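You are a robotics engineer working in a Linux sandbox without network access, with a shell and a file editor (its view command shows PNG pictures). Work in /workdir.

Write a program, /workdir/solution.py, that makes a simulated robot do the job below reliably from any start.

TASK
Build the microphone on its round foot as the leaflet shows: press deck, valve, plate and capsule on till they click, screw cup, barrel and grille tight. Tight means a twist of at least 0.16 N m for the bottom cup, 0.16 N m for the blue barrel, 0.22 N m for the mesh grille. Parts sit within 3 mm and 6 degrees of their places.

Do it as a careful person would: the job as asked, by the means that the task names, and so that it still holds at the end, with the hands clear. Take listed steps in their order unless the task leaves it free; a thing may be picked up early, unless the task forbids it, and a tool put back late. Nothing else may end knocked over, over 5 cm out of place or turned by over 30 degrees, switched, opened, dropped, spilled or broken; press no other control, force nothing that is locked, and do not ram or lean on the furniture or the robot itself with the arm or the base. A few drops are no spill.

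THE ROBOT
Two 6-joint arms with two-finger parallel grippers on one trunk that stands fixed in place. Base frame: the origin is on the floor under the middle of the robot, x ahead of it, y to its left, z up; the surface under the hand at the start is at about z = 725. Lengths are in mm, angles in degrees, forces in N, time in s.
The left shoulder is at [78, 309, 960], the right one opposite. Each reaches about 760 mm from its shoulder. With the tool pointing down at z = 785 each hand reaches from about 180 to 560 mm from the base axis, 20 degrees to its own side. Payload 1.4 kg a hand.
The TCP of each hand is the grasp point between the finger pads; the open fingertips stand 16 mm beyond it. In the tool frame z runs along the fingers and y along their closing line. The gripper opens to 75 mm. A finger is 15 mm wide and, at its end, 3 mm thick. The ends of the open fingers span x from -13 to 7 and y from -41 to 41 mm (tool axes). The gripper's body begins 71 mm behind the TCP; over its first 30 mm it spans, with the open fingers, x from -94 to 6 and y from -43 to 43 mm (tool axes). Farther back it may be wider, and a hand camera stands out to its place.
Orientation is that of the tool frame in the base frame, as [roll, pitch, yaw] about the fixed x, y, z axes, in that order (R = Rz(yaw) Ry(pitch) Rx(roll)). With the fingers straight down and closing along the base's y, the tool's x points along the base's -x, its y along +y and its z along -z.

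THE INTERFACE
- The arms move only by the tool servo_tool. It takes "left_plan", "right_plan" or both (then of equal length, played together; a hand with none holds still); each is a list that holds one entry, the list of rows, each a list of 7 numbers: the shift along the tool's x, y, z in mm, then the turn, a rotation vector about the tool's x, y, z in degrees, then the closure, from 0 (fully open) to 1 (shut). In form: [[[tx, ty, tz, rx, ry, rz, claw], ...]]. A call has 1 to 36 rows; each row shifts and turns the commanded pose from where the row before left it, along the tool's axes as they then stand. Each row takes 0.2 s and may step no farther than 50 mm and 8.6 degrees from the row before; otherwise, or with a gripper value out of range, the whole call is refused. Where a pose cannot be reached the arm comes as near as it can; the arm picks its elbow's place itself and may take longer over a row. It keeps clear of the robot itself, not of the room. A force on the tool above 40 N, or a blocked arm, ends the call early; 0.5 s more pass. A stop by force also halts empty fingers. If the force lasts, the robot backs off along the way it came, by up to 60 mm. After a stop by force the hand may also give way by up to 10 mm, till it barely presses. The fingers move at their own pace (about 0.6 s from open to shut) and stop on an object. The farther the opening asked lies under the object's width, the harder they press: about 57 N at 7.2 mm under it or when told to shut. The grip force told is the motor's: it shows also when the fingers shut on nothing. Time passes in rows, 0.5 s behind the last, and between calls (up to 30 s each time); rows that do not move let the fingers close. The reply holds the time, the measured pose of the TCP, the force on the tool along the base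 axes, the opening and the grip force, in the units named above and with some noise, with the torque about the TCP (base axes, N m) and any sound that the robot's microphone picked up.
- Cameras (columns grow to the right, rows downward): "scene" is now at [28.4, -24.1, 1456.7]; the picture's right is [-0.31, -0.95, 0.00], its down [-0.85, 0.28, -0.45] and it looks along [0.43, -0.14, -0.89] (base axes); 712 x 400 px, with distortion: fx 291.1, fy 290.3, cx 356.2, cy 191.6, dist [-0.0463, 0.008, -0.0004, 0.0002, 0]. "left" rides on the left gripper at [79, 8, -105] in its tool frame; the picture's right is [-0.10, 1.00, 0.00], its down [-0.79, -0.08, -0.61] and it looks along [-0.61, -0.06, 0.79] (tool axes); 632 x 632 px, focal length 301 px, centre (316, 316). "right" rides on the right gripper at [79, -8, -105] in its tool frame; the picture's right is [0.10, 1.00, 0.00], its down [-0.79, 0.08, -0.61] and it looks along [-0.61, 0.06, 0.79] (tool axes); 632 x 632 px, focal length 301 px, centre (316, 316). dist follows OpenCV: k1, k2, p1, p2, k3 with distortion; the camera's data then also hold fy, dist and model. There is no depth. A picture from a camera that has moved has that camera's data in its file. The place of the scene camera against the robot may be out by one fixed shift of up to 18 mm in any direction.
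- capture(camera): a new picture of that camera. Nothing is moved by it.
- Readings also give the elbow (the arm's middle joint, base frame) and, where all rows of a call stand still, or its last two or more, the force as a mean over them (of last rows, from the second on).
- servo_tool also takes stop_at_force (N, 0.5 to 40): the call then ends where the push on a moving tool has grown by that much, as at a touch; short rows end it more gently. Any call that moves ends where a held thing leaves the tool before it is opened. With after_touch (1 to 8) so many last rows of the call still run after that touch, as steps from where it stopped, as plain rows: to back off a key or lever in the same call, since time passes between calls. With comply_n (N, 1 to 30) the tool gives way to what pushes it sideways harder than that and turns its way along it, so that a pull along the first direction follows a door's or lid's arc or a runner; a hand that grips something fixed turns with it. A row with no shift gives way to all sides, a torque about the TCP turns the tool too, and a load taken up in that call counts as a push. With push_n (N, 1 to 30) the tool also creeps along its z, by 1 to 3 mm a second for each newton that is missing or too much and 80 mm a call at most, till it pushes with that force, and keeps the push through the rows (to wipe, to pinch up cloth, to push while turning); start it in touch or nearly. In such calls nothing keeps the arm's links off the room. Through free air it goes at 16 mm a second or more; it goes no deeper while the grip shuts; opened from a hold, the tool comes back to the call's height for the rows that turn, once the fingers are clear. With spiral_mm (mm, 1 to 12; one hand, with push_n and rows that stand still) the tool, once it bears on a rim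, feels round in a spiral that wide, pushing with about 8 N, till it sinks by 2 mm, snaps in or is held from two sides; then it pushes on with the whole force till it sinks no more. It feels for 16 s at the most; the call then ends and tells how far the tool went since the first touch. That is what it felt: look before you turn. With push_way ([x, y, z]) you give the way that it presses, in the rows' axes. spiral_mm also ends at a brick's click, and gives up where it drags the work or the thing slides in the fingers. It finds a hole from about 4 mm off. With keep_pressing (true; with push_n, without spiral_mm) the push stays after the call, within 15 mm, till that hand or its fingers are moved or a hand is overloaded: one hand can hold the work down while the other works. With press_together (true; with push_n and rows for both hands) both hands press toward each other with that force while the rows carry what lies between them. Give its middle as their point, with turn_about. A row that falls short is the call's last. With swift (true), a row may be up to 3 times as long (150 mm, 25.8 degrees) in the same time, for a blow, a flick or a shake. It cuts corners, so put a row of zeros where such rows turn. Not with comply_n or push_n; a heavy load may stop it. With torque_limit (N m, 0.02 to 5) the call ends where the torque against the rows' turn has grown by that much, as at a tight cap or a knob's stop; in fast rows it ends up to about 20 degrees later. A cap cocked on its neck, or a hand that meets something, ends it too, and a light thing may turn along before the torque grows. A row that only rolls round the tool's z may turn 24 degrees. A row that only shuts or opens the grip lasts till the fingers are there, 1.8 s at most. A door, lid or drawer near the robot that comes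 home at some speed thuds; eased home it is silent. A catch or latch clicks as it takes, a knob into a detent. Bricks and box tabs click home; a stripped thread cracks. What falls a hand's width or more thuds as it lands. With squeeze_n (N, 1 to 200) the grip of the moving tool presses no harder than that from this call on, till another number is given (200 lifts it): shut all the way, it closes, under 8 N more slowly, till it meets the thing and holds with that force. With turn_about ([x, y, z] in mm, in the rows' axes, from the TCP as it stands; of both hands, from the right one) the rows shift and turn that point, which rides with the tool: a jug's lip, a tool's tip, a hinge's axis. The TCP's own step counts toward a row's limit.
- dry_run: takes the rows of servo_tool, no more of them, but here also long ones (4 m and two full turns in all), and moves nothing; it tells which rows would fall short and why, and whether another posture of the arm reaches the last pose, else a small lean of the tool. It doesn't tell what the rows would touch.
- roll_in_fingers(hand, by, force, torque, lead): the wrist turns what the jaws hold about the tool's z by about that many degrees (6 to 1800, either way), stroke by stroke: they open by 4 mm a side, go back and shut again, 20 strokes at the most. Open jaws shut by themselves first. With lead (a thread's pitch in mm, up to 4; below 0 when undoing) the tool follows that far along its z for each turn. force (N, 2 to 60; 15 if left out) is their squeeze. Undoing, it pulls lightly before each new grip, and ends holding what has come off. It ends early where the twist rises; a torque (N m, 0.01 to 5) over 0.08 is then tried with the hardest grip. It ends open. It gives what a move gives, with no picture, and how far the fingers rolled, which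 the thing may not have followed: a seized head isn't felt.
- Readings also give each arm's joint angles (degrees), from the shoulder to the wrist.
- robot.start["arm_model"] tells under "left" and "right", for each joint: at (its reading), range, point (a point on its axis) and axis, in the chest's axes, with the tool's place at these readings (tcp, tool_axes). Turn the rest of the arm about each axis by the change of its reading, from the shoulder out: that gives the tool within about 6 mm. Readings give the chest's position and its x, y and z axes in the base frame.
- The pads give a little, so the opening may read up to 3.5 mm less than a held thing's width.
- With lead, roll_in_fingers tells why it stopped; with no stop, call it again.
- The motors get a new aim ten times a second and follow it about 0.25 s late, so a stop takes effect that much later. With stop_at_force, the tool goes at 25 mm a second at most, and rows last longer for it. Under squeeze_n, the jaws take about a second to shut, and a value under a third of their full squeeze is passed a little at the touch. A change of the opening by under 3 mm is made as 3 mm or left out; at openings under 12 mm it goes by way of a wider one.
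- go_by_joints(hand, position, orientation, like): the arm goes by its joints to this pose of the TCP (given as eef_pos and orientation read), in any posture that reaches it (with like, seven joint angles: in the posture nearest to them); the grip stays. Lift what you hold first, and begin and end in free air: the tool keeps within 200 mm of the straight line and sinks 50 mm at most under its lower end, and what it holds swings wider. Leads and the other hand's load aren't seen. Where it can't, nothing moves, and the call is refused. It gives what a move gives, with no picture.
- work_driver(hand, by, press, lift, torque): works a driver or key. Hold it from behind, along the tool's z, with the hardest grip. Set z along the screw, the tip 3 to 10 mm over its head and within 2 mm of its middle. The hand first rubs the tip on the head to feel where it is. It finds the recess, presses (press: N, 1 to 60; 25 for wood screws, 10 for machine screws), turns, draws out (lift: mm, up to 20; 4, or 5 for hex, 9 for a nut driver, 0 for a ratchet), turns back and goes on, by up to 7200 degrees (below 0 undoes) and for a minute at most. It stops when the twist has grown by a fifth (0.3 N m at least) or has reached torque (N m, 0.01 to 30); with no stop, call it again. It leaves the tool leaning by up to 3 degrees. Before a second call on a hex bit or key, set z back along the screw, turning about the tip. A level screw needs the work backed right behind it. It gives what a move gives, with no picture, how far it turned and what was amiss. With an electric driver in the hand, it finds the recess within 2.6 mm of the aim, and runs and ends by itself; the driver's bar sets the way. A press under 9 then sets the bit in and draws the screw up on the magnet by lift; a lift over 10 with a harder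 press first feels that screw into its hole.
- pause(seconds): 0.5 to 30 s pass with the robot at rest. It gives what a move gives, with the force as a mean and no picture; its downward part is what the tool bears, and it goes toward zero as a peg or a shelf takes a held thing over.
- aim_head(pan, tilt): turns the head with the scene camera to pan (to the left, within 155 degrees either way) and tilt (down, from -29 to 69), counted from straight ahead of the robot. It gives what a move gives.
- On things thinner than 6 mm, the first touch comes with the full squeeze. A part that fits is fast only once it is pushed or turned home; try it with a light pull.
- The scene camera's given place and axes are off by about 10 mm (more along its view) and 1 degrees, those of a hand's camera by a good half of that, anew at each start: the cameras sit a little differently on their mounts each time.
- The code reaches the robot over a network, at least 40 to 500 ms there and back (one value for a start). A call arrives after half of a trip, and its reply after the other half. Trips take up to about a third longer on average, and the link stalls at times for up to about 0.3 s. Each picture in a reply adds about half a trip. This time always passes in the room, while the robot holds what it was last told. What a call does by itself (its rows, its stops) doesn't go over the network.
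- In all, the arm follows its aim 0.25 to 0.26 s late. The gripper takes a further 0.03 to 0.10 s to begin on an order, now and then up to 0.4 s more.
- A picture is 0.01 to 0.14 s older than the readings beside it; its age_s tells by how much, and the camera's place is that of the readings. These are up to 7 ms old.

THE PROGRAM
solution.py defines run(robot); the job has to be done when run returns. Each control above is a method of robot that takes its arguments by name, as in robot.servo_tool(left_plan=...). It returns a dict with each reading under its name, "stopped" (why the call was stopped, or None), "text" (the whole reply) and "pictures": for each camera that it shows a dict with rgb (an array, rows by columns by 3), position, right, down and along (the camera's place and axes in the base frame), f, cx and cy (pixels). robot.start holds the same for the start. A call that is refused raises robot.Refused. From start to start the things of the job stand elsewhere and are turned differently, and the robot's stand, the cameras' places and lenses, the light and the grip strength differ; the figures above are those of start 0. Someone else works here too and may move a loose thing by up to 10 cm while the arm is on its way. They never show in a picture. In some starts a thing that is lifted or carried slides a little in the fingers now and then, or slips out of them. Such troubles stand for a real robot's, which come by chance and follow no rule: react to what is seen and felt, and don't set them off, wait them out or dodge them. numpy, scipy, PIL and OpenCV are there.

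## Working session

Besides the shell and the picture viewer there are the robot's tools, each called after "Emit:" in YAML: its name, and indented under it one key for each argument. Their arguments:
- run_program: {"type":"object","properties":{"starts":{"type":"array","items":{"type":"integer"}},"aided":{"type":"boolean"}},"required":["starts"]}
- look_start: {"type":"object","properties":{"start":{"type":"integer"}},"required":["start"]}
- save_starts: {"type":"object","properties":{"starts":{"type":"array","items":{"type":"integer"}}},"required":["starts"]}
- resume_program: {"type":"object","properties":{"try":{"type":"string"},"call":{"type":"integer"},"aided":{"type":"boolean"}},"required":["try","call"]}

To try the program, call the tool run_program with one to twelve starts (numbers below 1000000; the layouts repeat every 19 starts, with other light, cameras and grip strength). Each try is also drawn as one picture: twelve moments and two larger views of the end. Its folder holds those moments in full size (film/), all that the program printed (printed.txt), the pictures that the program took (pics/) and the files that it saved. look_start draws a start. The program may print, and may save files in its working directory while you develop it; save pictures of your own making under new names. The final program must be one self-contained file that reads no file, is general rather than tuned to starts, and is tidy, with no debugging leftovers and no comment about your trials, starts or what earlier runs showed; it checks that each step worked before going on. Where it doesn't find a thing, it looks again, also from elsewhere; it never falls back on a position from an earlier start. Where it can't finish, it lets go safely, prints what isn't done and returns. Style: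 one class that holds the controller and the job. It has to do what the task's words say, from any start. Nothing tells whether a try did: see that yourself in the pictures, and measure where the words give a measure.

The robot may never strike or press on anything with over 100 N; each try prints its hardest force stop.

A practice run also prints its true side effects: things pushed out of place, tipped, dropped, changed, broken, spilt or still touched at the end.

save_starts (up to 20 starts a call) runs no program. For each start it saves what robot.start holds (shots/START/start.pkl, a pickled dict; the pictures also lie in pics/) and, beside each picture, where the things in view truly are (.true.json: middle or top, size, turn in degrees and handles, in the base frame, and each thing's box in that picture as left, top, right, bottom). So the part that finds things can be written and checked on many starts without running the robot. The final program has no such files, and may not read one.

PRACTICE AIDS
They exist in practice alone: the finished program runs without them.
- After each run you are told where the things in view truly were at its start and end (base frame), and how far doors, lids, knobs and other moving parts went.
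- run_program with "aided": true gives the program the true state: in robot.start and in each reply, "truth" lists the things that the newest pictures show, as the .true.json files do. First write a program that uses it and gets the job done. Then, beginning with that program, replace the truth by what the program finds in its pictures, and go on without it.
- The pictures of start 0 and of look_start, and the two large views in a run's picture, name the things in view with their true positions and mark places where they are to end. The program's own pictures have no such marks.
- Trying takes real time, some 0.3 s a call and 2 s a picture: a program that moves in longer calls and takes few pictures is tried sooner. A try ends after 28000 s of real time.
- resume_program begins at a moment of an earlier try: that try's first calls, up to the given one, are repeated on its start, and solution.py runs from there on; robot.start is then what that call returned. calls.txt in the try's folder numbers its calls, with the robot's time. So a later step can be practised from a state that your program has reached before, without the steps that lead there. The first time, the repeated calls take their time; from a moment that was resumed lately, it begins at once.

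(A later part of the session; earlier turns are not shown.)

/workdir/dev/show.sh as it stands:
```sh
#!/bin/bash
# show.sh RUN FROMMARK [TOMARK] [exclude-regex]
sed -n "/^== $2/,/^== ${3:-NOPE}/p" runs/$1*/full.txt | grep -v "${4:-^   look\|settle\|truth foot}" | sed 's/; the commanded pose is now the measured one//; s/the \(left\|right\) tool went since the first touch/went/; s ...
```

Emit:
run_program:
  starts: [76,77,78,79,80,81,82,83,84,85,86,87]
  aided: true

```text
start 76: the program ran to its end; ended at 1606 s after 909 calls; force stops 0; side effects: none; picture: runs/022_start76/film.png
truly, at the start (base frame, mm): round microphone foot middle [587.0, 15.0, 761.0], turned 109.0 degrees; copper transformer middle [575.0, 206.0, 748.0], turned -156.0 degrees; green circuit card middle [411.0, 198.0, 767.0], turned -90.0 degrees; red trim ring middle [491.0, -331.0, 741.0], turned -9.0 degrees; yellow windscreen middle [317.0, -329.0, 752.0], turned 78.0 degrees; bottom cup middle [456.0, 195.0, 751.0], turned -91.0 degrees; valve deck middle [472.0, 75.0, 752.0], turned -8.0 degrees; slim glass valve middle [533.0, 149.0, 746.0], turned 127.0 degrees; blue barrel middle [306.0, 177.0, 748.0], turned 4.0 degrees; capsule plate middle [478.0, -167.0, 748.0], turned -105.0 degrees; gold capsule middle [323.0, -13.0, 733.0], turned 161.0 degrees; mesh grille middle [379.0, -227.0, 761.0], turned 10.0 degrees; teal t-shirt middle [503.0, 465.0, 760.0], its own corners (two of the hem, then the upper outer ends) [[423.0, 471.0, 727.0], [502.0, 491.0, 726.0], [521.0, 367.0, 726.0], [443.0, 538.0, 728.0]], the middle of its top edge [596.0, 413.0, 727.0], 18% lying open; red synth plug middle [400.0, -426.0, 744.0], turned 0.0 degrees; red synth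 plug middle [437.0, -426.0, 744.0], turned 0.0 degrees; blue synth plug middle [474.0, -426.0, 744.0], turned 0.0 degrees
truly, at the end (base frame, mm): round microphone foot middle [284.0, -24.0, 749.0], turned 60.0 degrees; green circuit card middle [399.0, -121.0, 741.0], turned -169.0 degrees; red trim ring middle [284.0, -24.0, 878.0], turned 38.0 degrees; yellow windscreen middle [199.0, -83.0, 752.0], turned 158.0 degrees; bottom cup middle [284.0, -24.0, 779.0], turned -118.0 degrees; blue barrel middle [284.0, -24.0, 837.0], turned -104.0 degrees; mesh grille middle [284.0, -24.0, 915.0], turned 119.0 degrees; red synth plug middle [400.0, -426.0, 744.0], turned 0.0 degrees; red synth plug middle [437.0, -426.0, 744.0], turned 0.0 degrees; blue synth plug middle [474.0, -426.0, 744.0], turned 0.0 degrees; teal t-shirt middle [503.0, 465.0, 760.0], its own corners (two of the hem, then the upper outer ends) [[423.0, 471.0, 727.0], [502.0, 491.0, 726.0], [521.0, 367.0, 726.0], [443.0, 538.0, 728.0]], the middle of its top edge [596.0, 413.0, 727.0], 18% lying open; red synth lead middle [419.0, -550.0, 740.0]; blue synth plug middle [511.0, -426.0, 744.0], turned 0.0 degrees; green synth plug middle [548.0, -426.0, 744.0], turned 0.0 degrees; blue synth lead middle [493.0, -550.0, 740.0]; wide lead board middle [530.0, -513.0, 731.0], turned 0.0 degrees
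/022_start76
TROUBLE 388 RuntimeError("the card isn't to be seen in its fit") lose:1466 < release:
TROUBLE 400 RuntimeError('the card lies where no hand can take it') lose:1466 < make_
TROUBLE 407 RuntimeError('the card lies where no hand can take it') lose:1466 < make_
> SKIP card KeyError('too many troubles')
TROUBLE 845 RuntimeError("the windscreen doesn't lie right in the fingers") take:1498
TROUBLE 893 RuntimeError("the windscreen isn't to be seen in its fit") lose:1466 < re
TROUBLE 906 RuntimeError('the windscreen lies where no hand can take it') lose:1466 <
> SKIP windscreen KeyError('too many troubles')
> missing ['card', 'windscreen']
> last mark ['trouble906'] 1606.2 MB 808 cpu 286

start 77: the program ran to its end; ended at 1441 s after 801 calls; force stops 0; side effects: none; picture: runs/022_start77/film.png
truly, at the start (base frame, mm): round microphone foot middle [576.0, -99.0, 761.0], turned 111.0 degrees; copper transformer middle [500.0, 199.0, 748.0], turned 48.0 degrees; green circuit card middle [461.0, 198.0, 767.0], turned -90.0 degrees; red trim ring middle [586.0, -305.0, 741.0], turned -116.0 degrees; yellow windscreen middle [421.0, -327.0, 764.0], turned 8.0 degrees; bottom cup middle [460.0, 125.0, 751.0], turned -90.0 degrees; valve deck middle [561.0, 98.0, 752.0], turned 28.0 degrees; slim glass valve middle [586.0, 209.0, 746.0], turned 152.0 degrees; blue barrel middle [386.0, 249.0, 748.0], turned 102.0 degrees; capsule plate middle [371.0, -4.0, 736.0], turned 166.0 degrees; gold capsule middle [539.0, 10.0, 745.0], turned 11.0 degrees; mesh grille middle [386.0, -220.0, 754.0], turned -179.0 degrees; teal t-shirt middle [553.0, 465.0, 760.0], its own corners (two of the hem, then the upper outer ends) [[473.0, 471.0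, 727.0], [552.0, 491.0, 726.0], [571.0, 367.0, 726.0], [493.0, 538.0, 728.0]], the middle of its top edge [646.0, 413.0, 727.0], 18% lying open; red synth plug middle [450.0, -426.0, 744.0], turned 0.0 degrees; microphone parts board middle [570.0, -30.0, 737.0], turned -90.0 degrees; red synth plug middle [487.0, -426.0, 744.0], turned 0.0 degrees
truly, at the end (base frame, mm): round microphone foot middle [282.0, -28.0, 749.0], turned 165.0 degrees; copper transformer middle [500.0, 199.0, 748.0], turned 48.0 degrees; green circuit card middle [459.0, 198.0, 767.0], turned -90.0 degrees; red trim ring middle [281.0, -29.0, 878.0], turned -59.0 degrees; yellow windscreen middle [421.0, -327.0, 764.0], turned 8.0 degrees; bottom cup middle [282.0, -28.0, 779.0], turned -97.0 degrees; slim glass valve middle [586.0, 209.0, 746.0], turned 152.0 degrees; blue barrel middle [282.0, -28.0, 837.0], turned -88.0 degrees; capsule plate middle [282.0, -28.0, 897.0], turned 118.0 degrees; gold capsule middle [353.0, 282.0, 733.0], turned 91.0 degrees; mesh grille middle [383.0, -226.0, 753.0], turned -132.0 degrees; red synth plug middle [450.0, -426.0, 744.0], turned 0.0 degrees; red synth plug middle [487.0, -426.0, 744.0], turned 0.0 degrees; blue synth plug middle [524.0, -426.0, 744.0], turned 0.0 degrees; red synth lead middle [469.0, -550.0, 740.0]; teal t-shirt middle [553.0, 465.0, 760.0], its own corners (two of the hem, then the upper outer ends) [[473.0, 471.0, 727.0], [552.0, 491.0, 726.0], [571.0, 367.0, 726.0], [493.0, 538.0, 728.0]], the middle of its top edge [646.0, 413.0, 727.0], 18% lying open

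TROUBLE 474 RuntimeError("the foot isn't where it was") lose:1466 < bring:1618 < brin
TROUBLE 510 RuntimeError("the foot isn't where it was") lose:1466 < bring:1618 < brin
TROUBLE 553 RuntimeError("the foot isn't where it was") lose:1466 < bring:1618 < brin
> SKIP capsule KeyError('too many troubles')
TROUBLE 758 RuntimeError("the grille doesn't go in") enter:1647 < enter:2113 < mount:
TROUBLE 778 RuntimeError("the grille isn't where it was") lose:1466 < sight:1459 < ap
TROUBLE 797 RuntimeError("the grille isn't between the fingers") lose:1466 < pinch:14
> SKIP grille KeyError('too many troubles')
> missing ['capsule', 'grille', 'windscreen']
> last mark ['trouble797'] 1440.5 MB 713 cpu 262

start 78: the program ran to its end; ended at 1718 s after 995 calls; force stops 0; side effects: none; picture: runs/022_start78/film.png
truly, at the start (base frame, mm): round microphone foot middle [635.0, 57.0, 761.0], turned -99.0 degrees; copper transformer middle [521.0, 111.0, 748.0], turned -88.0 degrees; green circuit card middle [461.0, 248.0, 767.0], turned -90.0 degrees; yellow windscreen middle [360.0, -232.0, 752.0], turned -26.0 degrees; bottom cup middle [614.0, 227.0, 751.0], turned 176.0 degrees; valve deck middle [552.0, 204.0, 752.0], turned 75.0 degrees; slim glass valve middle [463.0, 181.0, 746.0], turned -30.0 degrees; blue barrel middle [387.0, 157.0, 755.0], turned -127.0 degrees; capsule plate middle [467.0, 78.0, 748.0], turned -4.0 degrees; gold capsule middle [533.0, -91.0, 745.0], turned -92.0 degrees; mesh grille middle [379.0, -330.0, 748.0], turned 68.0 degrees; microphone parts board middle [570.0, 20.0, 737.0], turned -90.0 degrees; red synth plug middle [451.0, -376.0, 744.0], turned 0.0 degrees; red synth plug middle [488.0, -376.0, 744.0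], turned 0.0 degrees; teal t-shirt middle [553.0, 515.0, 760.0], its own corners (two of the hem, then the upper outer ends) [[473.0, 521.0, 727.0], [552.0, 541.0, 726.0], [571.0, 417.0, 726.0], [493.0, 588.0, 728.0]], the middle of its top edge [646.0, 463.0, 727.0], 18% lying open; blue synth plug middle [524.0, -376.0, 744.0], turned 0.0 degrees
truly, at the end (base frame, mm): round microphone foot middle [253.0, -113.0, 749.0], turned 130.0 degrees; green circuit card middle [382.0, -204.0, 729.0], turned -106.0 degrees; red trim ring middle [253.0, -113.0, 878.0], turned -9.0 degrees; yellow windscreen middle [291.0, 65.0, 752.0], turned -28.0 degrees; bottom cup middle [253.0, -113.0, 779.0], turned 66.0 degrees; slim glass valve middle [463.0, 181.0, 746.0], turned -30.0 degrees; blue barrel middle [253.0, -113.0, 837.0], turned 139.0 degrees; mesh grille middle [253.0, -113.0, 915.0], turned 150.0 degrees; red synth plug middle [451.0, -376.0, 744.0], turned 0.0 degrees; red synth plug middle [488.0, -376.0, 744.0], turned 0.0 degrees; red synth lead middle [469.0, -500.0, 740.0]; blue synth plug middle [524.0, -376.0, 744.0], turned 0.0 degrees; blue synth plug middle [562.0, -376.0, 744.0], turned 0.0 degrees; teal t-shirt middle [553.0, 515.0, 760.0], its own corners (two of the hem, then the upper outer ends) [[473.0, 521.0, 727.0], [552.0, 541.0, 726.0], [571.0, 417.0, 726.0], [493.0, 588.0, 728.0]], the middle of its top edge [646.0, 463.0, 727.0], 18% lying open; blue synth lead middle [543.0, -500.0, 740.0]; green synth plug middle [599.0, -376.0, 744.0], turned 0.0 degrees
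 sight:1459 < app
TROUBLE 331 RuntimeError("the valve isn't where it was") lose:1466 < sight:1459 < app
> SKIP valve KeyError('too many troubles')
TROUBLE 376 RuntimeError("the card isn't to be seen in its fit") lose:1466 < release:
TROUBLE 388 RuntimeError('the card lies where no hand can take it') lose:1466 < make_
TROUBLE 395 RuntimeError('the card lies where no hand can take it') lose:1466 < make_
> SKIP card KeyError('too many troubles')
TROUBLE 879 RuntimeError("the windscreen isn't to be seen in its fit") lose:1466 < re
TROUBLE 923 RuntimeError("the right hand can't reach the seat of the windscreen") wor
> missing ['valve', 'card']
> last mark ['windscreen_done'] 1718.2 MB 741 cpu 340

start 79: the program ran to its end; ended at 1107 s after 665 calls; force stops 0; side effects: none; picture: runs/022_start79/film.png
truly, at the start (base frame, mm): round microphone foot middle [552.0, -1.0, 761.0], turned 14.0 degrees; copper transformer middle [577.0, 208.0, 748.0], turned 75.0 degrees; green circuit card middle [411.0, 248.0, 767.0], turned -90.0 degrees; red trim ring middle [509.0, -276.0, 741.0], turned -70.0 degrees; yellow windscreen middle [306.0, -249.0, 752.0], turned 177.0 degrees; bottom cup middle [410.0, 175.0, 751.0], turned -90.0 degrees; valve deck middle [516.0, 164.0, 752.0], turned 118.0 degrees; slim glass valve middle [431.0, 81.0, 746.0], turned -89.0 degrees; blue barrel middle [328.0, 316.0, 753.0], turned 138.0 degrees; capsule plate middle [359.0, -34.0, 743.0], turned 165.0 degrees; gold capsule middle [328.0, -114.0, 733.0], turned -73.0 degrees; mesh grille middle [410.0, -202.0, 770.0], turned -90.0 degrees; microphone parts board middle [520.0, 20.0, 737.0], turned -90.0 degrees; red synth plug middle [400.0, -376.0, 744.0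], turned 0.0 degrees; red synth plug middle [437.0, -376.0, 744.0], turned 0.0 degrees; blue synth plug middle [474.0, -376.0, 744.0], turned 0.0 degrees
truly, at the end (base frame, mm): round microphone foot middle [275.0, 3.0, 749.0], turned -32.0 degrees; green circuit card middle [271.0, 12.0, 839.0], turned 21.0 degrees; red trim ring middle [509.0, -276.0, 741.0], turned -70.0 degrees; yellow windscreen middle [306.0, -249.0, 752.0], turned 177.0 degrees; bottom cup middle [275.0, 3.0, 779.0], turned -114.0 degrees; valve deck middle [275.0, 3.0, 808.0], turned 20.0 degrees; slim glass valve middle [278.0, -4.0, 831.0], turned -127.0 degrees; blue barrel middle [328.0, 315.0, 753.0], turned 144.0 degrees; capsule plate middle [261.0, 199.0, 736.0], turned 144.0 degrees; gold capsule middle [328.0, -114.0, 733.0], turned -73.0 degrees; mesh grille middle [410.0, -202.0, 770.0], turned -90.0 degrees; red synth plug middle [400.0, -376.0, 744.0], turned 0.0 degrees; red synth plug middle [437.0, -376.0, 744.0], turned 0.0 degrees; blue synth plug middle [474.0, -376.0, 744.0], turned 0.0 degrees; red synth lead middle [419.0, -500.0, 740.0]; blue synth plug middle [511.0, -376.0, 744.0], turned 0.0 degrees
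> cwd /workdir/runs/022_start79
TROUBLE 519 RuntimeError("the valve doesn't go in") enter:1647 < enter:2113 < mount:1
TROUBLE 650 RuntimeError('the barrel lies where no hand can take it') lose:1466 < mak
TROUBLE 656 RuntimeError('the barrel lies where no hand can take it') lose:1466 < mak
TROUBLE 662 RuntimeError('the barrel lies where no hand can take it') lose:1466 < mak
> SKIP barrel KeyError('too many troubles')
> missing ['barrel', 'plate', 'capsule', 'ring', 'grille', 'windscreen']
> last mark ['trouble662'] 1107.2 MB 542 cpu 184

start 80: the program ran to its end; ended at 1760 s after 986 calls; force stops 0; side effects: none; picture: runs/022_start80/film.png
truly, at the start (base frame, mm): round microphone foot middle [575.0, 8.0, 761.0], turned 148.0 degrees; copper transformer middle [564.0, 135.0, 748.0], turned -138.0 degrees; green circuit card middle [411.0, 198.0, 767.0], turned -90.0 degrees; red trim ring middle [502.0, -268.0, 741.0], turned -107.0 degrees; yellow windscreen middle [410.0, -335.0, 764.0], turned -90.0 degrees; bottom cup middle [494.0, 202.0, 751.0], turned 92.0 degrees; valve deck middle [428.0, 146.0, 752.0], turned -105.0 degrees; slim glass valve middle [480.0, 142.0, 746.0], turned -138.0 degrees; blue barrel middle [226.0, 222.0, 749.0], turned 42.0 degrees; capsule plate middle [333.0, -52.0, 736.0], turned -59.0 degrees; gold capsule middle [530.0, -155.0, 745.0], turned 24.0 degrees; mesh grille middle [308.0, -210.0, 749.0], turned 167.0 degrees; teal t-shirt middle [503.0, 465.0, 760.0], its own corners (two of the hem, then the upper outer ends) [[423.0, 471.0, 727.0], [502.0, 491.0, 726.0], [521.0, 367.0, 726.0], [443.0, 538.0, 728.0]], the middle of its top edge [596.0, 413.0, 727.0], 18% lying open; microphone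 parts board middle [520.0, -30.0, 737.0], turned -90.0 degrees; red synth plug middle [400.0, -426.0, 744.0], turned 0.0 degrees; red synth plug middle [437.0, -426.0, 744.0], turned 0.0 degrees
truly, at the end (base frame, mm): round microphone foot middle [282.0, -31.0, 749.0], turned 176.0 degrees; red trim ring middle [283.0, -31.0, 878.0], turned 28.0 degrees; yellow windscreen middle [282.0, -31.0, 931.0], turned -21.0 degrees; bottom cup middle [282.0, -31.0, 779.0], turned 64.0 degrees; blue barrel middle [282.0, -31.0, 837.0], turned 149.0 degrees; mesh grille middle [282.0, -31.0, 915.0], turned 152.0 degrees; red synth plug middle [400.0, -426.0, 744.0], turned 0.0 degrees; red synth plug middle [437.0, -426.0, 744.0], turned 0.0 degrees; blue synth plug middle [474.0, -426.0, 744.0], turned 0.0 degrees; teal t-shirt middle [503.0, 465.0, 760.0], its own corners (two of the hem, then the upper outer ends) [[423.0, 471.0, 727.0], [502.0, 491.0, 726.0], [521.0, 367.0, 726.0], [443.0, 538.0, 728.0]], the middle of its top edge [596.0, 413.0, 727.0], 18% lying open; red synth lead middle [419.0, -550.0, 740.0]; blue synth plug middle [511.0, -426.0, 744.0], turned 0.0 degrees; green synth plug middle [548.0, -426.0, 744.0], turned 0.0 degrees; blue synth lead middle [493.0, -550.0, 740.0]; wide lead board middle [530.0, -513.0, 731.0], turned 0.0 degrees; green synth plug middle [585.0, -426.0, 744.0], turned 0.0 degrees
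> cwd /workdir/runs/022_start80
> missing []
> last mark ['windscreen_done'] 1759.9 MB 736 cpu 339

start 81: the program ran to its end; ended at 1801 s after 870 calls; force stops 0; side effects: none; picture: runs/022_start81/film.png
truly, at the start (base frame, mm): round microphone foot middle [587.0, -7.0, 761.0], turned 148.0 degrees; copper transformer middle [432.0, 69.0, 748.0], turned -39.0 degrees; green circuit card middle [411.0, 198.0, 767.0], turned -90.0 degrees; red trim ring middle [499.0, -311.0, 741.0], turned -17.0 degrees; yellow windscreen middle [318.0, -323.0, 752.0], turned 6.0 degrees; bottom cup middle [567.0, 126.0, 751.0], turned -97.0 degrees; valve deck middle [439.0, 134.0, 752.0], turned 175.0 degrees; slim glass valve middle [558.0, 193.0, 746.0], turned -155.0 degrees; blue barrel middle [315.0, 232.0, 748.0], turned -109.0 degrees; capsule plate middle [386.0, -44.0, 748.0], turned 174.0 degrees; gold capsule middle [345.0, -130.0, 733.0], turned 110.0 degrees; mesh grille middle [326.0, -210.0, 748.0], turned 159.0 degrees; teal t-shirt middle [503.0, 465.0, 760.0], its own corners (two of the hem, then the upper outer ends) [[423.0, 471.0, 727.0], [502.0, 491.0, 726.0], [521.0, 367.0, 726.0], [443.0, 538.0, 728.0]], the middle of its top edge [596.0, 413.0, 727.0], 18% lying open; microphone parts board middle [520.0, -30.0, 737.0], turned -90.0 degrees; red synth plug middle [400.0, -426.0, 744.0], turned 0.0 degrees; red synth plug middle [437.0, -426.0, 744.0], turned 0.0 degrees
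truly, at the end (base frame, mm): round microphone foot middle [265.0, -2.0, 749.0], turned -161.0 degrees; copper transformer middle [432.0, 69.0, 748.0], turned -39.0 degrees; green circuit card middle [410.0, 198.0, 767.0], turned -90.0 degrees; red trim ring middle [264.0, -2.0, 878.0], turned 27.0 degrees; yellow windscreen middle [166.0, -141.0, 754.0], turned 131.0 degrees; bottom cup middle [265.0, -2.0, 779.0], turned 7.0 degrees; slim glass valve middle [558.0, 193.0, 746.0], turned -155.0 degrees; blue barrel middle [265.0, -2.0, 837.0], turned 20.0 degrees; mesh grille middle [265.0, -2.0, 915.0], turned 134.0 degrees; red synth plug middle [400.0, -426.0, 744.0], turned 0.0 degrees; red synth plug middle [437.0, -426.0, 744.0], turned 0.0 degrees; blue synth plug middle [474.0, -426.0, 744.0], turned 0.0 degrees; teal t-shirt middle [503.0, 465.0, 760.0], its own corners (two of the hem, then the upper outer ends) [[423.0, 471.0, 727.0], [502.0, 491.0, 726.0], [521.0, 367.0, 726.0], [443.0, 538.0, 728.0]], the middle of its top edge [596.0, 413.0, 727.0], 18% lying open; blue synth plug middle [511.0, -426.0, 744.0], turned 0.0 degrees; red synth lead middle [419.0, -550.0, 740.0]; green synth plug middle [548.0, -426.0, 744.0], turned 0.0 degrees
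> cwd /workdir/runs/022_start81
TROUBLE 802 RuntimeError("the windscreen isn't to be seen in its fit") lose:1466 < re
CRASH f:2018 < photograph:846 < photograph:2081 < views_from:1836 < locate:1877 < persist:1967 < job:2191 < run:2172 TimeoutError()
> last mark ['trouble802'] 1800.4 MB 726 cpu 248

start 82: the program did not end by itself; ended at 669 s after 386 calls; force stops 0; side effects: pb mic barrel is still touched; picture: runs/022_start82/film.png
truly, at the start (base frame, mm): round microphone foot middle [635.0, 31.0, 761.0], turned 162.0 degrees; copper transformer middle [624.0, 197.0, 748.0], turned -38.0 degrees; green circuit card middle [461.0, 248.0, 767.0], turned -90.0 degrees; red trim ring middle [575.0, -234.0, 741.0], turned 82.0 degrees; yellow windscreen middle [367.0, -281.0, 752.0], turned -137.0 degrees; bottom cup middle [529.0, 157.0, 751.0], turned 90.0 degrees; valve deck middle [539.0, 244.0, 752.0], turned -49.0 degrees; slim glass valve middle [484.0, 131.0, 746.0], turned 28.0 degrees; blue barrel middle [361.0, 313.0, 748.0], turned -78.0 degrees; capsule plate middle [409.0, 8.0, 743.0], turned 164.0 degrees; gold capsule middle [490.0, -123.0, 745.0], turned -127.0 degrees; mesh grille middle [452.0, -240.0, 761.0], turned -23.0 degrees; teal t-shirt middle [553.0, 515.0, 760.0], its own corners (two of the hem, then the upper outer ends) [[473.0, 521.0, 727.0], [552.0, 541.0, 726.0], [571.0, 417.0, 726.0], [493.0, 588.0, 728.0]], the middle of its top edge [646.0, 463.0, 727.0], 18% lying open; red synth plug middle [450.0, -376.0, 744.0], turned 0.0 degrees; red synth plug middle [487.0, -376.0, 744.0], turned 0.0 degrees; blue synth plug middle [524.0, -376.0, 744.0], turned 0.0 degrees
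truly, at the end (base frame, mm): round microphone foot middle [286.0, -22.0, 749.0], turned 120.0 degrees; green circuit card middle [396.0, -93.0, 729.0], turned 1.0 degrees; red trim ring middle [575.0, -234.0, 741.0], turned 82.0 degrees; yellow windscreen middle [367.0, -281.0, 752.0], turned -137.0 degrees; bottom cup middle [286.0, -22.0, 779.0], turned -6.0 degrees; valve deck middle [286.0, -22.0, 808.0], turned -54.0 degrees; slim glass valve middle [281.0, -25.0, 831.0], turned 132.0 degrees; blue barrel middle [287.0, -19.0, 935.0], turned -177.0 degrees; capsule plate middle [409.0, 7.0, 743.0], turned 164.0 degrees; gold capsule middle [489.0, -123.0, 745.0], turned -127.0 degrees; mesh grille middle [452.0, -240.0, 761.0], turned -23.0 degrees; blue synth plug middle [561.0, -376.0, 744.0], turned 0.0 degrees; blue synth plug middle [524.0, -376.0, 744.0], turned 0.0 degrees; green synth plug middle [598.0, -376.0, 744.0], turned 0.0 degrees; red synth plug middle [487.0, -376.0, 744.0], turned 0.0 degrees; green synth plug middle [635.0, -376.0, 744.0], turned 0.0 degrees

start 83: the program ran to its end; ended at 1803 s after 934 calls; force stops 1, the hardest at 40 N; side effects: pb mic foam is still touched; picture: runs/022_start83/film.png
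truly, at the start (base frame, mm): round microphone foot middle [537.0, -26.0, 761.0], turned -150.0 degrees; copper transformer middle [475.0, 177.0, 748.0], turned 145.0 degrees; green circuit card middle [411.0, 198.0, 767.0], turned -90.0 degrees; red trim ring middle [549.0, -289.0, 741.0], turned 16.0 degrees; yellow windscreen middle [342.0, -291.0, 758.0], turned -178.0 degrees; bottom cup middle [554.0, 205.0, 751.0], turned -161.0 degrees; valve deck middle [577.0, 102.0, 752.0], turned -113.0 degrees; slim glass valve middle [424.0, 85.0, 746.0], turned -153.0 degrees; blue barrel middle [326.0, 214.0, 753.0], turned -120.0 degrees; capsule plate middle [358.0, 28.0, 743.0], turned 86.0 degrees; gold capsule middle [384.0, -32.0, 744.0], turned -62.0 degrees; mesh grille middle [314.0, -232.0, 748.0], turned -116.0 degrees; teal t-shirt middle [503.0, 465.0, 760.0], its own corners (two of the hem, then the upper outer ends) [[423.0, 471.0, 727.0], [502.0, 491.0, 726.0], [521.0, 367.0, 726.0], [443.0, 538.0, 728.0]], the middle of its top edge [596.0, 413.0, 727.0], 18% lying open; microphone parts board middle [520.0, -30.0, 737.0], turned -90.0 degrees; red synth plug middle [400.0, -426.0, 744.0], turned 0.0 degrees; red synth plug middle [437.0, -426.0, 744.0], turned 0.0 degrees
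truly, at the end (base frame, mm): round microphone foot middle [284.0, -20.0, 749.0], turned 166.0 degrees; green circuit card middle [409.0, 12.0, 741.0], turned 4.0 degrees; red trim ring middle [283.0, -20.0, 878.0], turned 68.0 degrees; yellow windscreen middle [280.0, -23.0, 977.0], turned -99.0 degrees; bottom cup middle [284.0, -20.0, 779.0], turned 100.0 degrees; blue barrel middle [284.0, -20.0, 837.0], turned -174.0 degrees; mesh grille middle [284.0, -20.0, 915.0], turned 67.0 degrees; microphone parts board middle [520.0, -30.0, 737.0], turned -90.0 degrees
022_start83
TROUBLE 292 RuntimeError('the valve lies where no hand can take it') lose:1466 < make
TROUBLE 298 RuntimeError('the valve lies where no hand can take it') lose:1466 < make
TROUBLE 430 RuntimeError("the card isn't home") confirm:1789 < confirm:2126 < mount:1
TROUBLE 450 RuntimeError("the card isn't to be seen in its fit") lose:1466 < release:
TROUBLE 483 RuntimeError("the card isn't to be seen in its fit") lose:1466 < release:
> SKIP card KeyError('too many troubles')
CRASH f:2018 < send:1164 < step_joints:1250 < settle:1279 < settle:2104 < bring:1624 < bring:2125 < mount:1801 < persist:1968 < job:2191 < run:2172 TimeoutError()
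> last mark ['windscreen_held'] 1803.0 MB 681 cpu 339

start 84: the program ran to its end; ended at 1734 s after 904 calls; force stops 0; side effects: none; picture: runs/022_start84/film.png
truly, at the start (base frame, mm): round microphone foot middle [490.0, -30.0, 761.0], turned -90.0 degrees; copper transformer middle [450.0, 208.0, 748.0], turned -91.0 degrees; green circuit card middle [411.0, 198.0, 767.0], turned -90.0 degrees; red trim ring middle [574.0, -226.0, 741.0], turned 166.0 degrees; yellow windscreen middle [325.0, -298.0, 752.0], turned 136.0 degrees; bottom cup middle [410.0, 125.0, 751.0], turned -90.0 degrees; valve deck middle [519.0, 144.0, 752.0], turned -35.0 degrees; slim glass valve middle [504.0, 95.0, 746.0], turned 92.0 degrees; blue barrel middle [385.0, 282.0, 760.0], turned -56.0 degrees; capsule plate middle [324.0, -81.0, 736.0], turned -124.0 degrees; gold capsule middle [473.0, -164.0, 745.0], turned -54.0 degrees; mesh grille middle [311.0, -202.0, 748.0], turned -141.0 degrees; red synth plug middle [400.0, -426.0, 744.0], turned 0.0 degrees; red synth plug middle [437.0, -426.0, 744.0], turned 0.0 degrees; teal t-shirt middle [503.0, 465.0, 760.0], its own corners (two of the hem, then the upper outer ends) [[423.0, 471.0, 727.0], [502.0, 491.0, 726.0], [521.0, 367.0, 726.0], [443.0, 538.0, 728.0]], the middle of its top edge [596.0, 413.0, 727.0], 18% lying open; blue synth plug middle [474.0, -426.0, 744.0], turned 0.0 degrees
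truly, at the end (base frame, mm): round microphone foot middle [281.0, -31.0, 749.0], turned -77.0 degrees; red trim ring middle [281.0, -31.0, 878.0], turned -140.0 degrees; yellow windscreen middle [195.0, -107.0, 752.0], turned 56.0 degrees; bottom cup middle [281.0, -31.0, 779.0], turned -100.0 degrees; blue barrel middle [281.0, -31.0, 837.0], turned 160.0 degrees; mesh grille middle [281.0, -31.0, 915.0], turned 124.0 degrees; red synth plug middle [400.0, -426.0, 744.0], turned 0.0 degrees; red synth plug middle [437.0, -426.0, 744.0], turned 0.0 degrees; blue synth plug middle [474.0, -426.0, 744.0], turned 0.0 degrees; teal t-shirt middle [503.0, 465.0, 760.0], its own corners (two of the hem, then the upper outer ends) [[423.0, 471.0, 727.0], [502.0, 491.0, 726.0], [521.0, 367.0, 726.0], [443.0, 538.0, 728.0]], the middle of its top edge [596.0, 413.0, 727.0], 18% lying open; red synth lead middle [419.0, -550.0, 740.0]; blue synth plug middle [511.0, -426.0, 744.0], turned 0.0 degrees; green synth plug middle [548.0, -426.0, 744.0], turned 0.0 degrees; blue synth lead middle [493.0, -550.0, 740.0]; wide lead board middle [530.0, -513.0, 731.0], turned 0.0 degrees; green synth plug middle [585.0, -426.0, 744.0], turned 0.0 degrees
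> cwd /workdir/runs/022_start84
TROUBLE 883 RuntimeError("the windscreen isn't to be seen in its fit") lose:1466 < re
TROUBLE 893 RuntimeError('the windscreen lies where no hand can take it') lose:1466 <
TROUBLE 900 RuntimeError('the windscreen lies where no hand can take it') lose:1466 <
> SKIP windscreen KeyError('too many troubles')
> missing ['windscreen']
> last mark ['trouble900'] 1734.3 MB 783 cpu 251

start 85: the program ran to its end; ended at 1714 s after 886 calls; force stops 0; side effects: none; picture: runs/022_start85/film.png
truly, at the start (base frame, mm): round microphone foot middle [574.0, -22.0, 761.0], turned -84.0 degrees; copper transformer middle [480.0, 210.0, 748.0], turned -90.0 degrees; green circuit card middle [411.0, 198.0, 767.0], turned -90.0 degrees; red trim ring middle [518.0, -231.0, 741.0], turned -31.0 degrees; yellow windscreen middle [309.0, -205.0, 752.0], turned -124.0 degrees; bottom cup middle [413.0, 96.0, 751.0], turned 2.0 degrees; valve deck middle [530.0, 156.0, 752.0], turned -135.0 degrees; slim glass valve middle [461.0, 92.0, 746.0], turned 103.0 degrees; blue barrel middle [317.0, 265.0, 753.0], turned -112.0 degrees; capsule plate middle [360.0, -8.0, 743.0], turned -100.0 degrees; gold capsule middle [458.0, -145.0, 745.0], turned 33.0 degrees; mesh grille middle [411.0, -209.0, 761.0], turned 66.0 degrees; microphone parts board middle [520.0, -30.0, 737.0], turned -90.0 degrees; red synth plug middle [400.0, -426.0, 744.0], turned 0.0 degrees; red synth plug middle [437.0, -426.0, 744.0], turned 0.0 degrees; blue synth plug middle [474.0, -426.0, 744.0], turned 0.0 degrees
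truly, at the end (base frame, mm): round microphone foot middle [288.0, -33.0, 749.0], turned -53.0 degrees; copper transformer middle [480.0, 210.0, 748.0], turned -90.0 degrees; green circuit card middle [412.0, 198.0, 767.0], turned -90.0 degrees; red trim ring middle [288.0, -33.0, 878.0], turned 12.0 degrees; yellow windscreen middle [295.0, -17.0, 957.0], turned -114.0 degrees; bottom cup middle [288.0, -33.0, 779.0], turned -78.0 degrees; slim glass valve middle [461.0, 92.0, 746.0], turned 103.0 degrees; blue barrel middle [288.0, -33.0, 837.0], turned -72.0 degrees; mesh grille middle [288.0, -33.0, 915.0], turned -161.0 degrees; red synth plug middle [400.0, -426.0, 744.0], turned 0.0 degrees; red synth plug middle [437.0, -426.0, 744.0], turned 0.0 degrees; blue synth plug middle [474.0, -426.0, 744.0], turned 0.0 degrees; teal t-shirt middle [503.0, 465.0, 760.0], its own corners (two of the hem, then the upper outer ends) [[423.0, 471.0, 727.0], [502.0, 491.0, 726.0], [521.0, 367.0, 726.0], [443.0, 538.0, 728.0]], the middle of its top edge [596.0, 413.0, 727.0], 18% lying open; red synth lead middle [419.0, -550.0, 740.0]; blue synth plug middle [511.0, -426.0, 744.0], turned 0.0 degrees; green synth plug middle [548.0, -426.0, 744.0], turned 0.0 degrees
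> cwd /workdir/runs/022_start85
TROUBLE 278 RuntimeError("the barrel doesn't lie right in the fingers") take:1498 < f
TROUBLE 710 RuntimeError("the windscreen isn't to be seen in its fit") lose:1466 < re
TROUBLE 807 RuntimeError("the windscreen isn't to be seen") locate:1882 < persist:196
TROUBLE 883 RuntimeError("the windscreen isn't to be seen") locate:1882 < persist:196
> SKIP windscreen KeyError('too many troubles')
> missing ['windscreen']
> last mark ['trouble883'] 1713.4 MB 727 cpu 282

start 86: the program ran to its end; ended at 1806 s after 891 calls; force stops 0; side effects: none; picture: runs/022_start86/film.png
truly, at the start (base frame, mm): round microphone foot middle [566.0, -77.0, 761.0], turned -19.0 degrees; copper transformer middle [579.0, 57.0, 748.0], turned -61.0 degrees; green circuit card middle [461.0, 198.0, 767.0], turned -90.0 degrees; red trim ring middle [540.0, -283.0, 741.0], turned 83.0 degrees; yellow windscreen middle [430.0, -337.0, 764.0], turned 163.0 degrees; bottom cup middle [621.0, 150.0, 751.0], turned -85.0 degrees; valve deck middle [529.0, 123.0, 752.0], turned -125.0 degrees; slim glass valve middle [455.0, 153.0, 746.0], turned -41.0 degrees; blue barrel middle [369.0, 159.0, 753.0], turned 122.0 degrees; capsule plate middle [380.0, -44.0, 736.0], turned 109.0 degrees; gold capsule middle [448.0, -68.0, 745.0], turned 88.0 degrees; mesh grille middle [368.0, -202.0, 748.0], turned 124.0 degrees; red synth plug middle [450.0, -426.0, 744.0], turned 0.0 degrees; teal t-shirt middle [553.0, 465.0, 760.0], its own corners (two of the hem, then the upper outer ends) [[473.0, 471.0, 727.0], [552.0, 491.0, 726.0], [571.0, 367.0, 726.0], [493.0, 538.0, 728.0]], the middle of its top edge [646.0, 413.0, 727.0], 18%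 lying open; red synth plug middle [487.0, -426.0, 744.0], turned 0.0 degrees; blue synth plug middle [524.0, -426.0, 744.0], turned 0.0 degrees
truly, at the end (base frame, mm): round microphone foot middle [257.0, -2.0, 749.0], turned 30.0 degrees; red trim ring middle [257.0, -3.0, 878.0], turned 141.0 degrees; yellow windscreen middle [430.0, -337.0, 764.0], turned 163.0 degrees; bottom cup middle [257.0, -2.0, 779.0], turned 164.0 degrees; blue barrel middle [257.0, -2.0, 837.0], turned -79.0 degrees; capsule plate middle [257.0, -2.0, 897.0], turned 135.0 degrees; gold capsule middle [257.0, -2.0, 920.0], turned -161.0 degrees; mesh grille middle [368.0, -202.0, 748.0], turned 124.0 degrees; microphone parts board middle [570.0, -30.0, 737.0], turned -90.0 degrees; red synth lead middle [469.0, -550.0, 740.0]; wide lead board middle [580.0, -513.0, 731.0], turned 0.0 degrees; green synth lead middle [617.0, -550.0, 740.0]
> cwd /workdir/runs/022_start86
TROUBLE 508 RuntimeError("the left hand can't reach the seat of the card") work_postu
TROUBLE 569 RuntimeError("the card isn't home") confirm:1789 < confirm:2126 < mount:1
CRASH f:2018 < photograph:846 < photograph:2081 < look:1417 < look:2083 < sight:1454 < approach:1472 < fetch:1922 < mount:1799 < persist:1968 < job:2191 < run:2172 TimeoutError()
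> last mark ['ring_done'] 1805.5 MB 627 cpu 277

start 87: the program ran to its end; ended at 1802 s after 964 calls; force stops 0; side effects: pb mic grille is still touched; picture: runs/022_start87/film.png
truly, at the start (base frame, mm): round microphone foot middle [569.0, -86.0, 761.0], turned -152.0 degrees; copper transformer middle [585.0, 151.0, 748.0], turned 75.0 degrees; green circuit card middle [411.0, 198.0, 767.0], turned -90.0 degrees; red trim ring middle [558.0, -270.0, 741.0], turned -152.0 degrees; yellow windscreen middle [312.0, -353.0, 752.0], turned -81.0 degrees; bottom cup middle [410.0, 125.0, 751.0], turned -90.0 degrees; valve deck middle [478.0, 170.0, 752.0], turned -25.0 degrees; slim glass valve middle [465.0, 82.0, 746.0], turned -155.0 degrees; blue barrel middle [341.0, 323.0, 748.0], turned 126.0 degrees; capsule plate middle [379.0, -138.0, 748.0], turned -63.0 degrees; gold capsule middle [320.0, -17.0, 733.0], turned 11.0 degrees; mesh grille middle [314.0, -226.0, 748.0], turned 152.0 degrees; microphone parts board middle [520.0, -30.0, 737.0], turned -90.0 degrees; red synth plug middle [400.0, -426.0, 744.0], turned 0.0 degrees; red synth plug middle [437.0, -426.0, 744.0], turned 0.0 degrees; blue synth plug middle [474.0, -426.0, 744.0], turned 0.0 degrees
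truly, at the end (base frame, mm): round microphone foot middle [281.0, -29.0, 749.0], turned -103.0 degrees; red trim ring middle [280.0, -29.0, 878.0], turned -103.0 degrees; yellow windscreen middle [312.0, -353.0, 752.0], turned -81.0 degrees; bottom cup middle [281.0, -29.0, 779.0], turned -109.0 degrees; blue barrel middle [281.0, -29.0, 837.0], turned -108.0 degrees; mesh grille middle [281.0, -29.0, 915.0], turned -14.0 degrees; microphone parts board middle [520.0, -30.0, 737.0], turned -90.0 degrees; red synth plug middle [400.0, -426.0, 744.0], turned 0.0 degrees; red synth plug middle [437.0, -426.0, 744.0], turned 0.0 degrees; blue synth plug middle [474.0, -426.0, 744.0], turned 0.0 degrees; red synth lead middle [419.0, -550.0, 740.0]
> cwd /workdir/runs/022_start87
TROUBLE 63 RuntimeError('the foot has slipped out of the fingers') lose:1466 < mind_g
TROUBLE 852 RuntimeError("the grille doesn't go in") enter:1647 < enter:2113 < mount:
CRASH f:2018 < send:1164 < lean_on:1516 < lean_on:2115 < screw:1726 < mount:1813 < persist:1968 < job:2191 < run:2172 TimeoutError()
> last mark ['grille_in'] 1801.6 MB 766 cpu 290
```

```bash
cd /workdir; for s in 76 78 82 80; do echo "--- $s"; W=175 dev/show.sh 022_start$s card_held 'card_done\|^== trouble' 'settle\|truth foot' | head -24; done
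```

```text
--- 76
== card_held call 353 t 618.8
 watch right True 0.9s dist 271 slope 8 bearing 86 q [ -2.72 40.67 18.19 56.12 70.92 -39.43]
 look 361 l left 0.78/17/0.0 barre 0.59/13/2.8 stand 0.72/15/1.4 capsu 0.55/17/2.5 foot 0.89/1/0.7 cup 0.56/11/0.2 deck 0.59/7/0.3 valve 0.48/15/0.6 card 0.57/1/0.5
 look 362 r right 0.93/1/0.0 grill 0.79/17/2.3 foot 0.68/6/0.8 cup 0.55/4/0.3 deck 0.60/2/0.1 valve 0.56/9/0.5 card 0.66/18/3.3
 look 364 l left 0.82/17/0.0 barre 0.61/7/1.1 stand 0.72/12/0.9 capsu 0.57/3/0.1 foot 0.90/2/0.2 cup 0.57/7/0.1 deck 0.56/7/0.1 valve 0.51/11/0.2 card 0.56/2/0.1
 look 365 r right 0.93/1/0.0 grill 0.77/2/0.2 foot 0.68/9/0.3 cup 0.56/3/0.1 deck 0.60/2/0.1 valve 0.57/7/0.2 card 0.67/10/0.3
 look 369 l left 0.84/13/0.0 barre 0.65/19/1.2 stand 0.75/1/0.2 capsu 0.63/2/0.3 foot 0.87/4/0.3 cup 0.57/7/0.2 deck 0.60/8/0.1 valve 0.51/17/0.1 card 0.60/3/0.0
 look 370 r right 0.90/1/0.0 grill 0.77/1/0.1 foot 0.68/7/0.2 cup 0.56/3/0.0 deck 0.60/2/0.1 valve 0.49/3/0.1 card 0.66/6/0.3
 rel dipped card [-0.31 -0.5 13.06] tilt [0.15 0.15] t 651.4 F [-0.7 1. 1.7] [-0.02, 0.01, -0.03] w 1.1
 look 377 l left 0.85/14/0.0 barre 0.63/5/0.5 stand 0.75/3/0.4 capsu 0.62/4/0.6 foot 0.87/5/0.2 cup 0.64/6/0.1 deck 0.61/9/0.1 valve 0.49/12/0.1 card 0.57/2/0.9
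 look 378 r right 0.89/1/0.0 grill 0.76/1/0.1 foot 0.68/4/0.2 cup 0.57/3/0.1 deck 0.59/1/0.0 valve 0.52/3/0.1 card 0.65/8/1.4
 rel entered card [-1.81 -0.49 11.22] tilt [0.34 0.22] t 653.5 F [0.4 0.2 4.7] [0.06, 0.04, -0.01] w 1.1
== card_in call 378 t 653.5
 look 380 l left 0.85/13/0.0 barre 0.63/11/0.3 stand 0.76/1/0.1 capsu 0.63/2/0.1 foot 0.87/3/0.1 cup 0.61/4/0.1 deck 0.62/6/0.0 valve 0.51/19/0.1 card 0.55/5/0.2
 look 381 r right 0.89/1/0.0 grill 0.78/0/0.1 foot 0.69/4/0.1 cup 0.57/4/0.1 deck 0.59/2/0.0 valve 0.51/3/0.1 card 0.66/4/0.2
 rel dipped card [-2.67 -0.12 10.8 ] tilt [0.87 0.13] t 661.6 F [-1.9 3.4 6.2] [0.04, -0.04, -0.02] w 1.1
 grip l (13.6,) 14.1 0.1 t 663.6
 look 387 l left 0.77/6/0.0 barre 0.64/8/0.6 stand 0.73/1/0.2 capsu 0.58/4/0.6 foot 0.89/2/0.1 cup 0.59/7/0.1 deck 0.62/7/0.1 valve 0.53/7/0.1 card 0.27/14/0.0!
 look 388 r right 0.92/1/0.0 grill 0.77/1/0.1 foot 0.69/3/0.1 cup 0.57/3/0.1 deck 0.61/2/0.0 valve 0.59/5/0.1 card 0.30/21/0.0!
Trouble: the card isn't to be seen in its fit.
TROUBLE 388 RuntimeError("the card isn't to be seen in its fit") lose:1466 < release:1772 < release:2144 < mount:1814
== trouble388 call 388 t 665.5
--- 78
== card_held call 345 t 608.6
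 watch right True 1.1s dist 266 slope -1 bearing 82 q [ 0.42 4.21 63.21 2.37 64.69 -54.81]
 look 350 l left 0.76/8/0.0 plate 0.79/0/0.3 stand 0.75/2/0.3 foot 0.92/2/1.0 cup 0.59/1/0.0 deck 0.60/1/0.1 card 0.57/1/0.5
 look 351 r right 0.86/1/0.0 winds 0.84/5/1.3 foot 0.64/5/1.6 cup 0.55/2/0.1 deck 0.46/4/0.5 card 0.57/5/1.0
 look 353 l left 0.74/30/0.0! plate 0.79/1/0.4 stand 0.78/2/0.2 foot 0.92/2/0.3 cup 0.57/1/0.1 deck 0.62/1/0.1 card 0.57/1/0.2
 look 354 r right 0.86/2/0.0 winds 0.85/2/0.2 foot 0.65/1/0.1 cup 0.55/2/0.1 deck 0.44/3/0.2 card 0.57/5/0.3
 look 357 l left 0.77/8/0.0 plate 0.74/3/0.8 stand 0.69/2/0.1 foot 0.89/3/0.5 cup 0.60/2/0.1 deck 0.65/3/0.1 card 0.56/1/0.1
 look 358 r right 0.85/1/0.0 winds 0.85/1/0.2 foot 0.66/1/0.1 cup 0.55/2/0.1 deck 0.45/2/0.1 card 0.59/5/0.3
 rel dipped card [ 0.25 -0.13 12.85] tilt [-0.27 -0.13] t 635.0 F [-1.2 0.7 0.4] [0.01, 0.01, -0.02] w 1.1
 look 364 l left 0.77/7/0.0 plate 0.74/0/0.2 stand 0.73/1/0.1 foot 0.89/2/0.2 cup 0.64/1/0.1 deck 0.64/2/0.1 card 0.54/1/1.1
 look 365 r right 0.83/2/0.0 winds 0.85/1/0.2 foot 0.66/1/0.1 cup 0.53/2/0.1 deck 0.45/1/0.0 card 0.60/7/1.2
 rel entered card [ 2.63 -0.33 11. ] tilt [-1.15 -0.02] t 637.0 F [ 1.5 -3.2 6.5] [0.08, 0.04, -0.02] w 1.1
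== card_in call 365 t 637.0
 look 367 l left 0.77/8/0.0 plate 0.76/8/0.9 stand 0.76/4/0.3 foot 0.88/2/0.2 cup 0.58/3/0.1 deck 0.63/3/0.1 card 0.54/1/0.1
 look 368 r right 0.82/1/0.0 winds 0.85/1/0.1 foot 0.65/0/0.0 cup 0.54/1/0.0 deck 0.44/2/0.1 card 0.59/7/0.3
 rel dipped card [ 1.18 -0.43 11.26] tilt [0.26 0.08] t 645.4 F [-3.4 3.4 5.1] [0.02, -0.03, -0.02] w 1.1
 ! 373 servo_tool 647.3 {'heard': 'thud'}
 grip l (13.6,) 14.1 0.0 t 647.3
 look 375 l left 0.80/1/0.0 plate 0.77/1/0.4 stand 0.72/1/0.1 foot 0.89/1/0.1 cup 0.61/2/0.1 deck 0.64/3/0.1 card 0.27/6/0.0!
 look 376 r right 0.83/1/0.0 winds 0.14/15/0.0! foot 0.65/1/0.1 cup 0.55/1/0.1 deck 0.46/2/0.1 card 0.14/4/0.0!
Trouble: the card isn't to be seen in its fit.
TROUBLE 376 RuntimeError("the card isn't to be seen in its fit") lose:1466 < release:1772 < release:2144 < mount:1814
== trouble376 call 376 t 649.1
--- 82
== card_held call 299 t 524.8
 watch right True 0.7s dist 245 slope -0 bearing 83 q [ 1.99 31.15 39.05 8.7 62.33 -13.06]
 look 307 l left 0.76/7/0.0 plate 0.66/9/1.7 stand 0.80/7/1.0 foot 0.89/3/1.6 cup 0.52/6/0.2 deck 0.56/6/0.2 valve 0.49/5/0.3 card 0.62/1/0.6
 look 308 r right 0.90/1/0.0 foot 0.59/6/1.7 cup 0.57/1/0.2 deck 0.50/5/0.5 valve 0.54/5/0.2 card 0.52/17/1.1
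 look 310 l left 0.76/6/0.0 plate 0.66/7/0.8 stand 0.81/2/0.3 foot 0.90/2/0.3 cup 0.58/4/0.1 deck 0.55/6/0.2 valve 0.55/2/0.1 card 0.57/1/0.1
 look 311 r right 0.90/0/0.0 foot 0.63/1/0.2 cup 0.56/2/0.1 deck 0.50/2/0.1 valve 0.56/2/0.1 card 0.52/7/0.3
 look 315 l left 0.76/5/0.0 plate 0.66/4/0.6 stand 0.80/5/0.6 foot 0.88/2/0.4 cup 0.55/5/0.1 deck 0.56/7/0.1 valve 0.55/4/0.2 card 0.61/2/0.1
 look 316 r right 0.90/0/0.0 foot 0.62/1/0.1 cup 0.54/1/0.0 deck 0.50/3/0.1 valve 0.50/4/0.0 card 0.47/9/0.6
 rel dipped card [ 1.18 -0.28 11.6 ] tilt [-0.38 -0.05] t 557.1 F [-2.7 1.9 -0.3] [0.01, -0.01, 0.01] w 1.1
 look 323 l left 0.76/5/0.0 plate 0.69/2/0.2 stand 0.77/3/0.3 foot 0.87/2/0.3 cup 0.57/3/0.1 deck 0.58/5/0.1 valve 0.53/6/0.2 card 0.58/0/0.3
 look 324 r right 0.87/0/0.0 foot 0.63/1/0.1 cup 0.56/1/0.1 deck 0.50/3/0.1 valve 0.49/5/0.0 card 0.44/3/1.0
 rel entered card [ 1.47 0.17 10.9 ] tilt [-0.57 -0.19] t 558.9 F [ 0.2 -1.1 4.7] [0.07, 0.02, -0.03] w 1.1
== card_in call 324 t 558.9
 look 326 l left 0.77/5/0.0 plate 0.67/4/0.2 stand 0.79/4/0.3 foot 0.86/4/0.2 cup 0.57/3/0.1 deck 0.59/5/0.1 valve 0.56/5/0.2 card 0.57/3/0.2
 look 327 r right 0.87/0/0.0 foot 0.63/1/0.1 cup 0.56/1/0.0 deck 0.49/3/0.1 valve 0.49/6/0.1 card 0.43/4/0.5
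 rel dipped card [ 2.19 0.24 10.8 ] tilt [-1.11 -0.16] t 566.9 F [-2.6 4. 5. ] [-0.01, -0.01, -0.02] w 1.1
 ! 331 servo_tool 568.7 {'heard': 'thud'}
 grip l (13.6,) 12.9 0.1 t 568.7
 look 333 l left 0.76/15/0.0 plate 0.69/3/0.2 stand 0.79/1/0.2 foot 0.87/1/0.2 cup 0.55/6/0.1 deck 0.59/11/0.2 valve 0.56/2/0.1 card 0.26/15/0.0!
 look 334 r right 0.88/0/0.0 foot 0.63/1/0.1 cup 0.56/2/0.1 deck 0.51/1/0.0 valve 0.56/9/0.1 card 0.17/20/0.0!
Trouble: the card isn't to be seen in its fit.
TROUBLE 334 RuntimeError("the card isn't to be seen in its fit") lose:1466 < release:1772 < release:2144 < mount:1814
== trouble334 call 334 t 570.5
--- 80
== card_held call 333 t 633.8
 watch right True 0.3s dist 215 slope -3 bearing 84 q [ 2.31 5.84 70.91 -35.65 73. -25.78]
 look 341 l left 0.88/6/0.0 foot 0.90/3/2.0 cup 0.66/2/0.1 deck 0.65/2/0.1 valve 0.56/5/0.4 card 0.56/2/0.3
 look 342 r right 0.82/5/0.0 foot 0.66/5/1.9 cup 0.51/4/0.5 deck 0.54/12/0.8 valve 0.57/1/0.1 card 0.53/21/4.0
 look 344 l left 0.87/6/0.0 foot 0.91/3/0.6 cup 0.68/1/0.0 deck 0.65/2/0.1 valve 0.56/3/0.2 card 0.57/4/0.1
 look 345 r right 0.85/4/0.0 foot 0.74/1/0.1 cup 0.49/3/0.1 deck 0.54/13/0.3 valve 0.55/3/0.2 card 0.50/7/0.5
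 look 348 l left 0.85/6/0.0 grill 0.59/3/1.0 foot 0.90/1/0.4 cup 0.71/1/0.1 deck 0.67/1/0.1 valve 0.52/4/0.1 card 0.61/3/0.0
 look 349 r right 0.83/5/0.0 foot 0.73/1/0.1 cup 0.49/2/0.1 deck 0.49/8/0.1 valve 0.55/1/0.0 card 0.50/21/0.4
 rel dipped card [ 0.16 -0.92 11.73] tilt [-0.19 0.55] t 670.6 F [-1.6 1.7 1.1] [0.02, -0.03, -0.01] w 1.0
 look 357 l left 0.83/5/0.0 grill 0.51/4/0.5 foot 0.89/1/0.2 cup 0.71/1/0.1 deck 0.63/3/0.2 valve 0.50/8/0.1 card 0.57/2/0.6
 look 358 r right 0.83/5/0.0 foot 0.72/1/0.2 cup 0.50/2/0.1 deck 0.59/5/0.2 valve 0.54/1/0.1 card 0.48/7/0.6
 rel entered card [-1.23 -0.66 6.06] tilt [0.32 0.31] t 672.5 F [ 4.3 -3.4 -1.2] [0.04, 0.04, 0.02] w 1.0
== card_in call 358 t 672.5
 look 360 l left 0.83/5/0.0 grill 0.60/2/0.2 foot 0.89/1/0.1 cup 0.72/0/0.0 deck 0.61/3/0.1 valve 0.53/10/0.1 card 0.58/2/0.1
 look 361 r right 0.84/5/0.0 foot 0.72/1/0.1 cup 0.49/2/0.0 deck 0.60/6/0.1 valve 0.55/3/0.1 card 0.47/3/0.2
 rel dipped card [-0.77 -0.21 0.43] tilt [ 0.06 -0.12] t 688.6 F [-2. 1.9 1.8] [0.02, -0.03, 0.02] w 1.0
 grip l (13.6,) 14.0 0.0 t 690.4
 look 374 l left 0.76/9/0.0 grill 0.55/3/0.7 stand 0.42/7/0.0! foot 0.90/1/0.2 cup 0.71/0/0.0 deck 0.58/2/0.1 valve 0.54/2/0.1 card 0.47/3/0.8
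 look 375 r right 0.82/4/0.0 foot 0.72/1/0.1 cup 0.50/4/0.1 deck 0.56/4/0.1 valve 0.56/1/0.1 card 0.56/18/1.9
 rel left card [0.07 0.23 1.36] tilt [ 0.81 -0.01] t 692.2
 truth card [289.0, -38.0, 839.0] yaw 39.0 tilt 0 [809.0, 869.0] {} | est [287.62 -34.99 840.77] tilt 1.0
== card_left call 375 t 692.2
== card_done call 375 t 692.2
```

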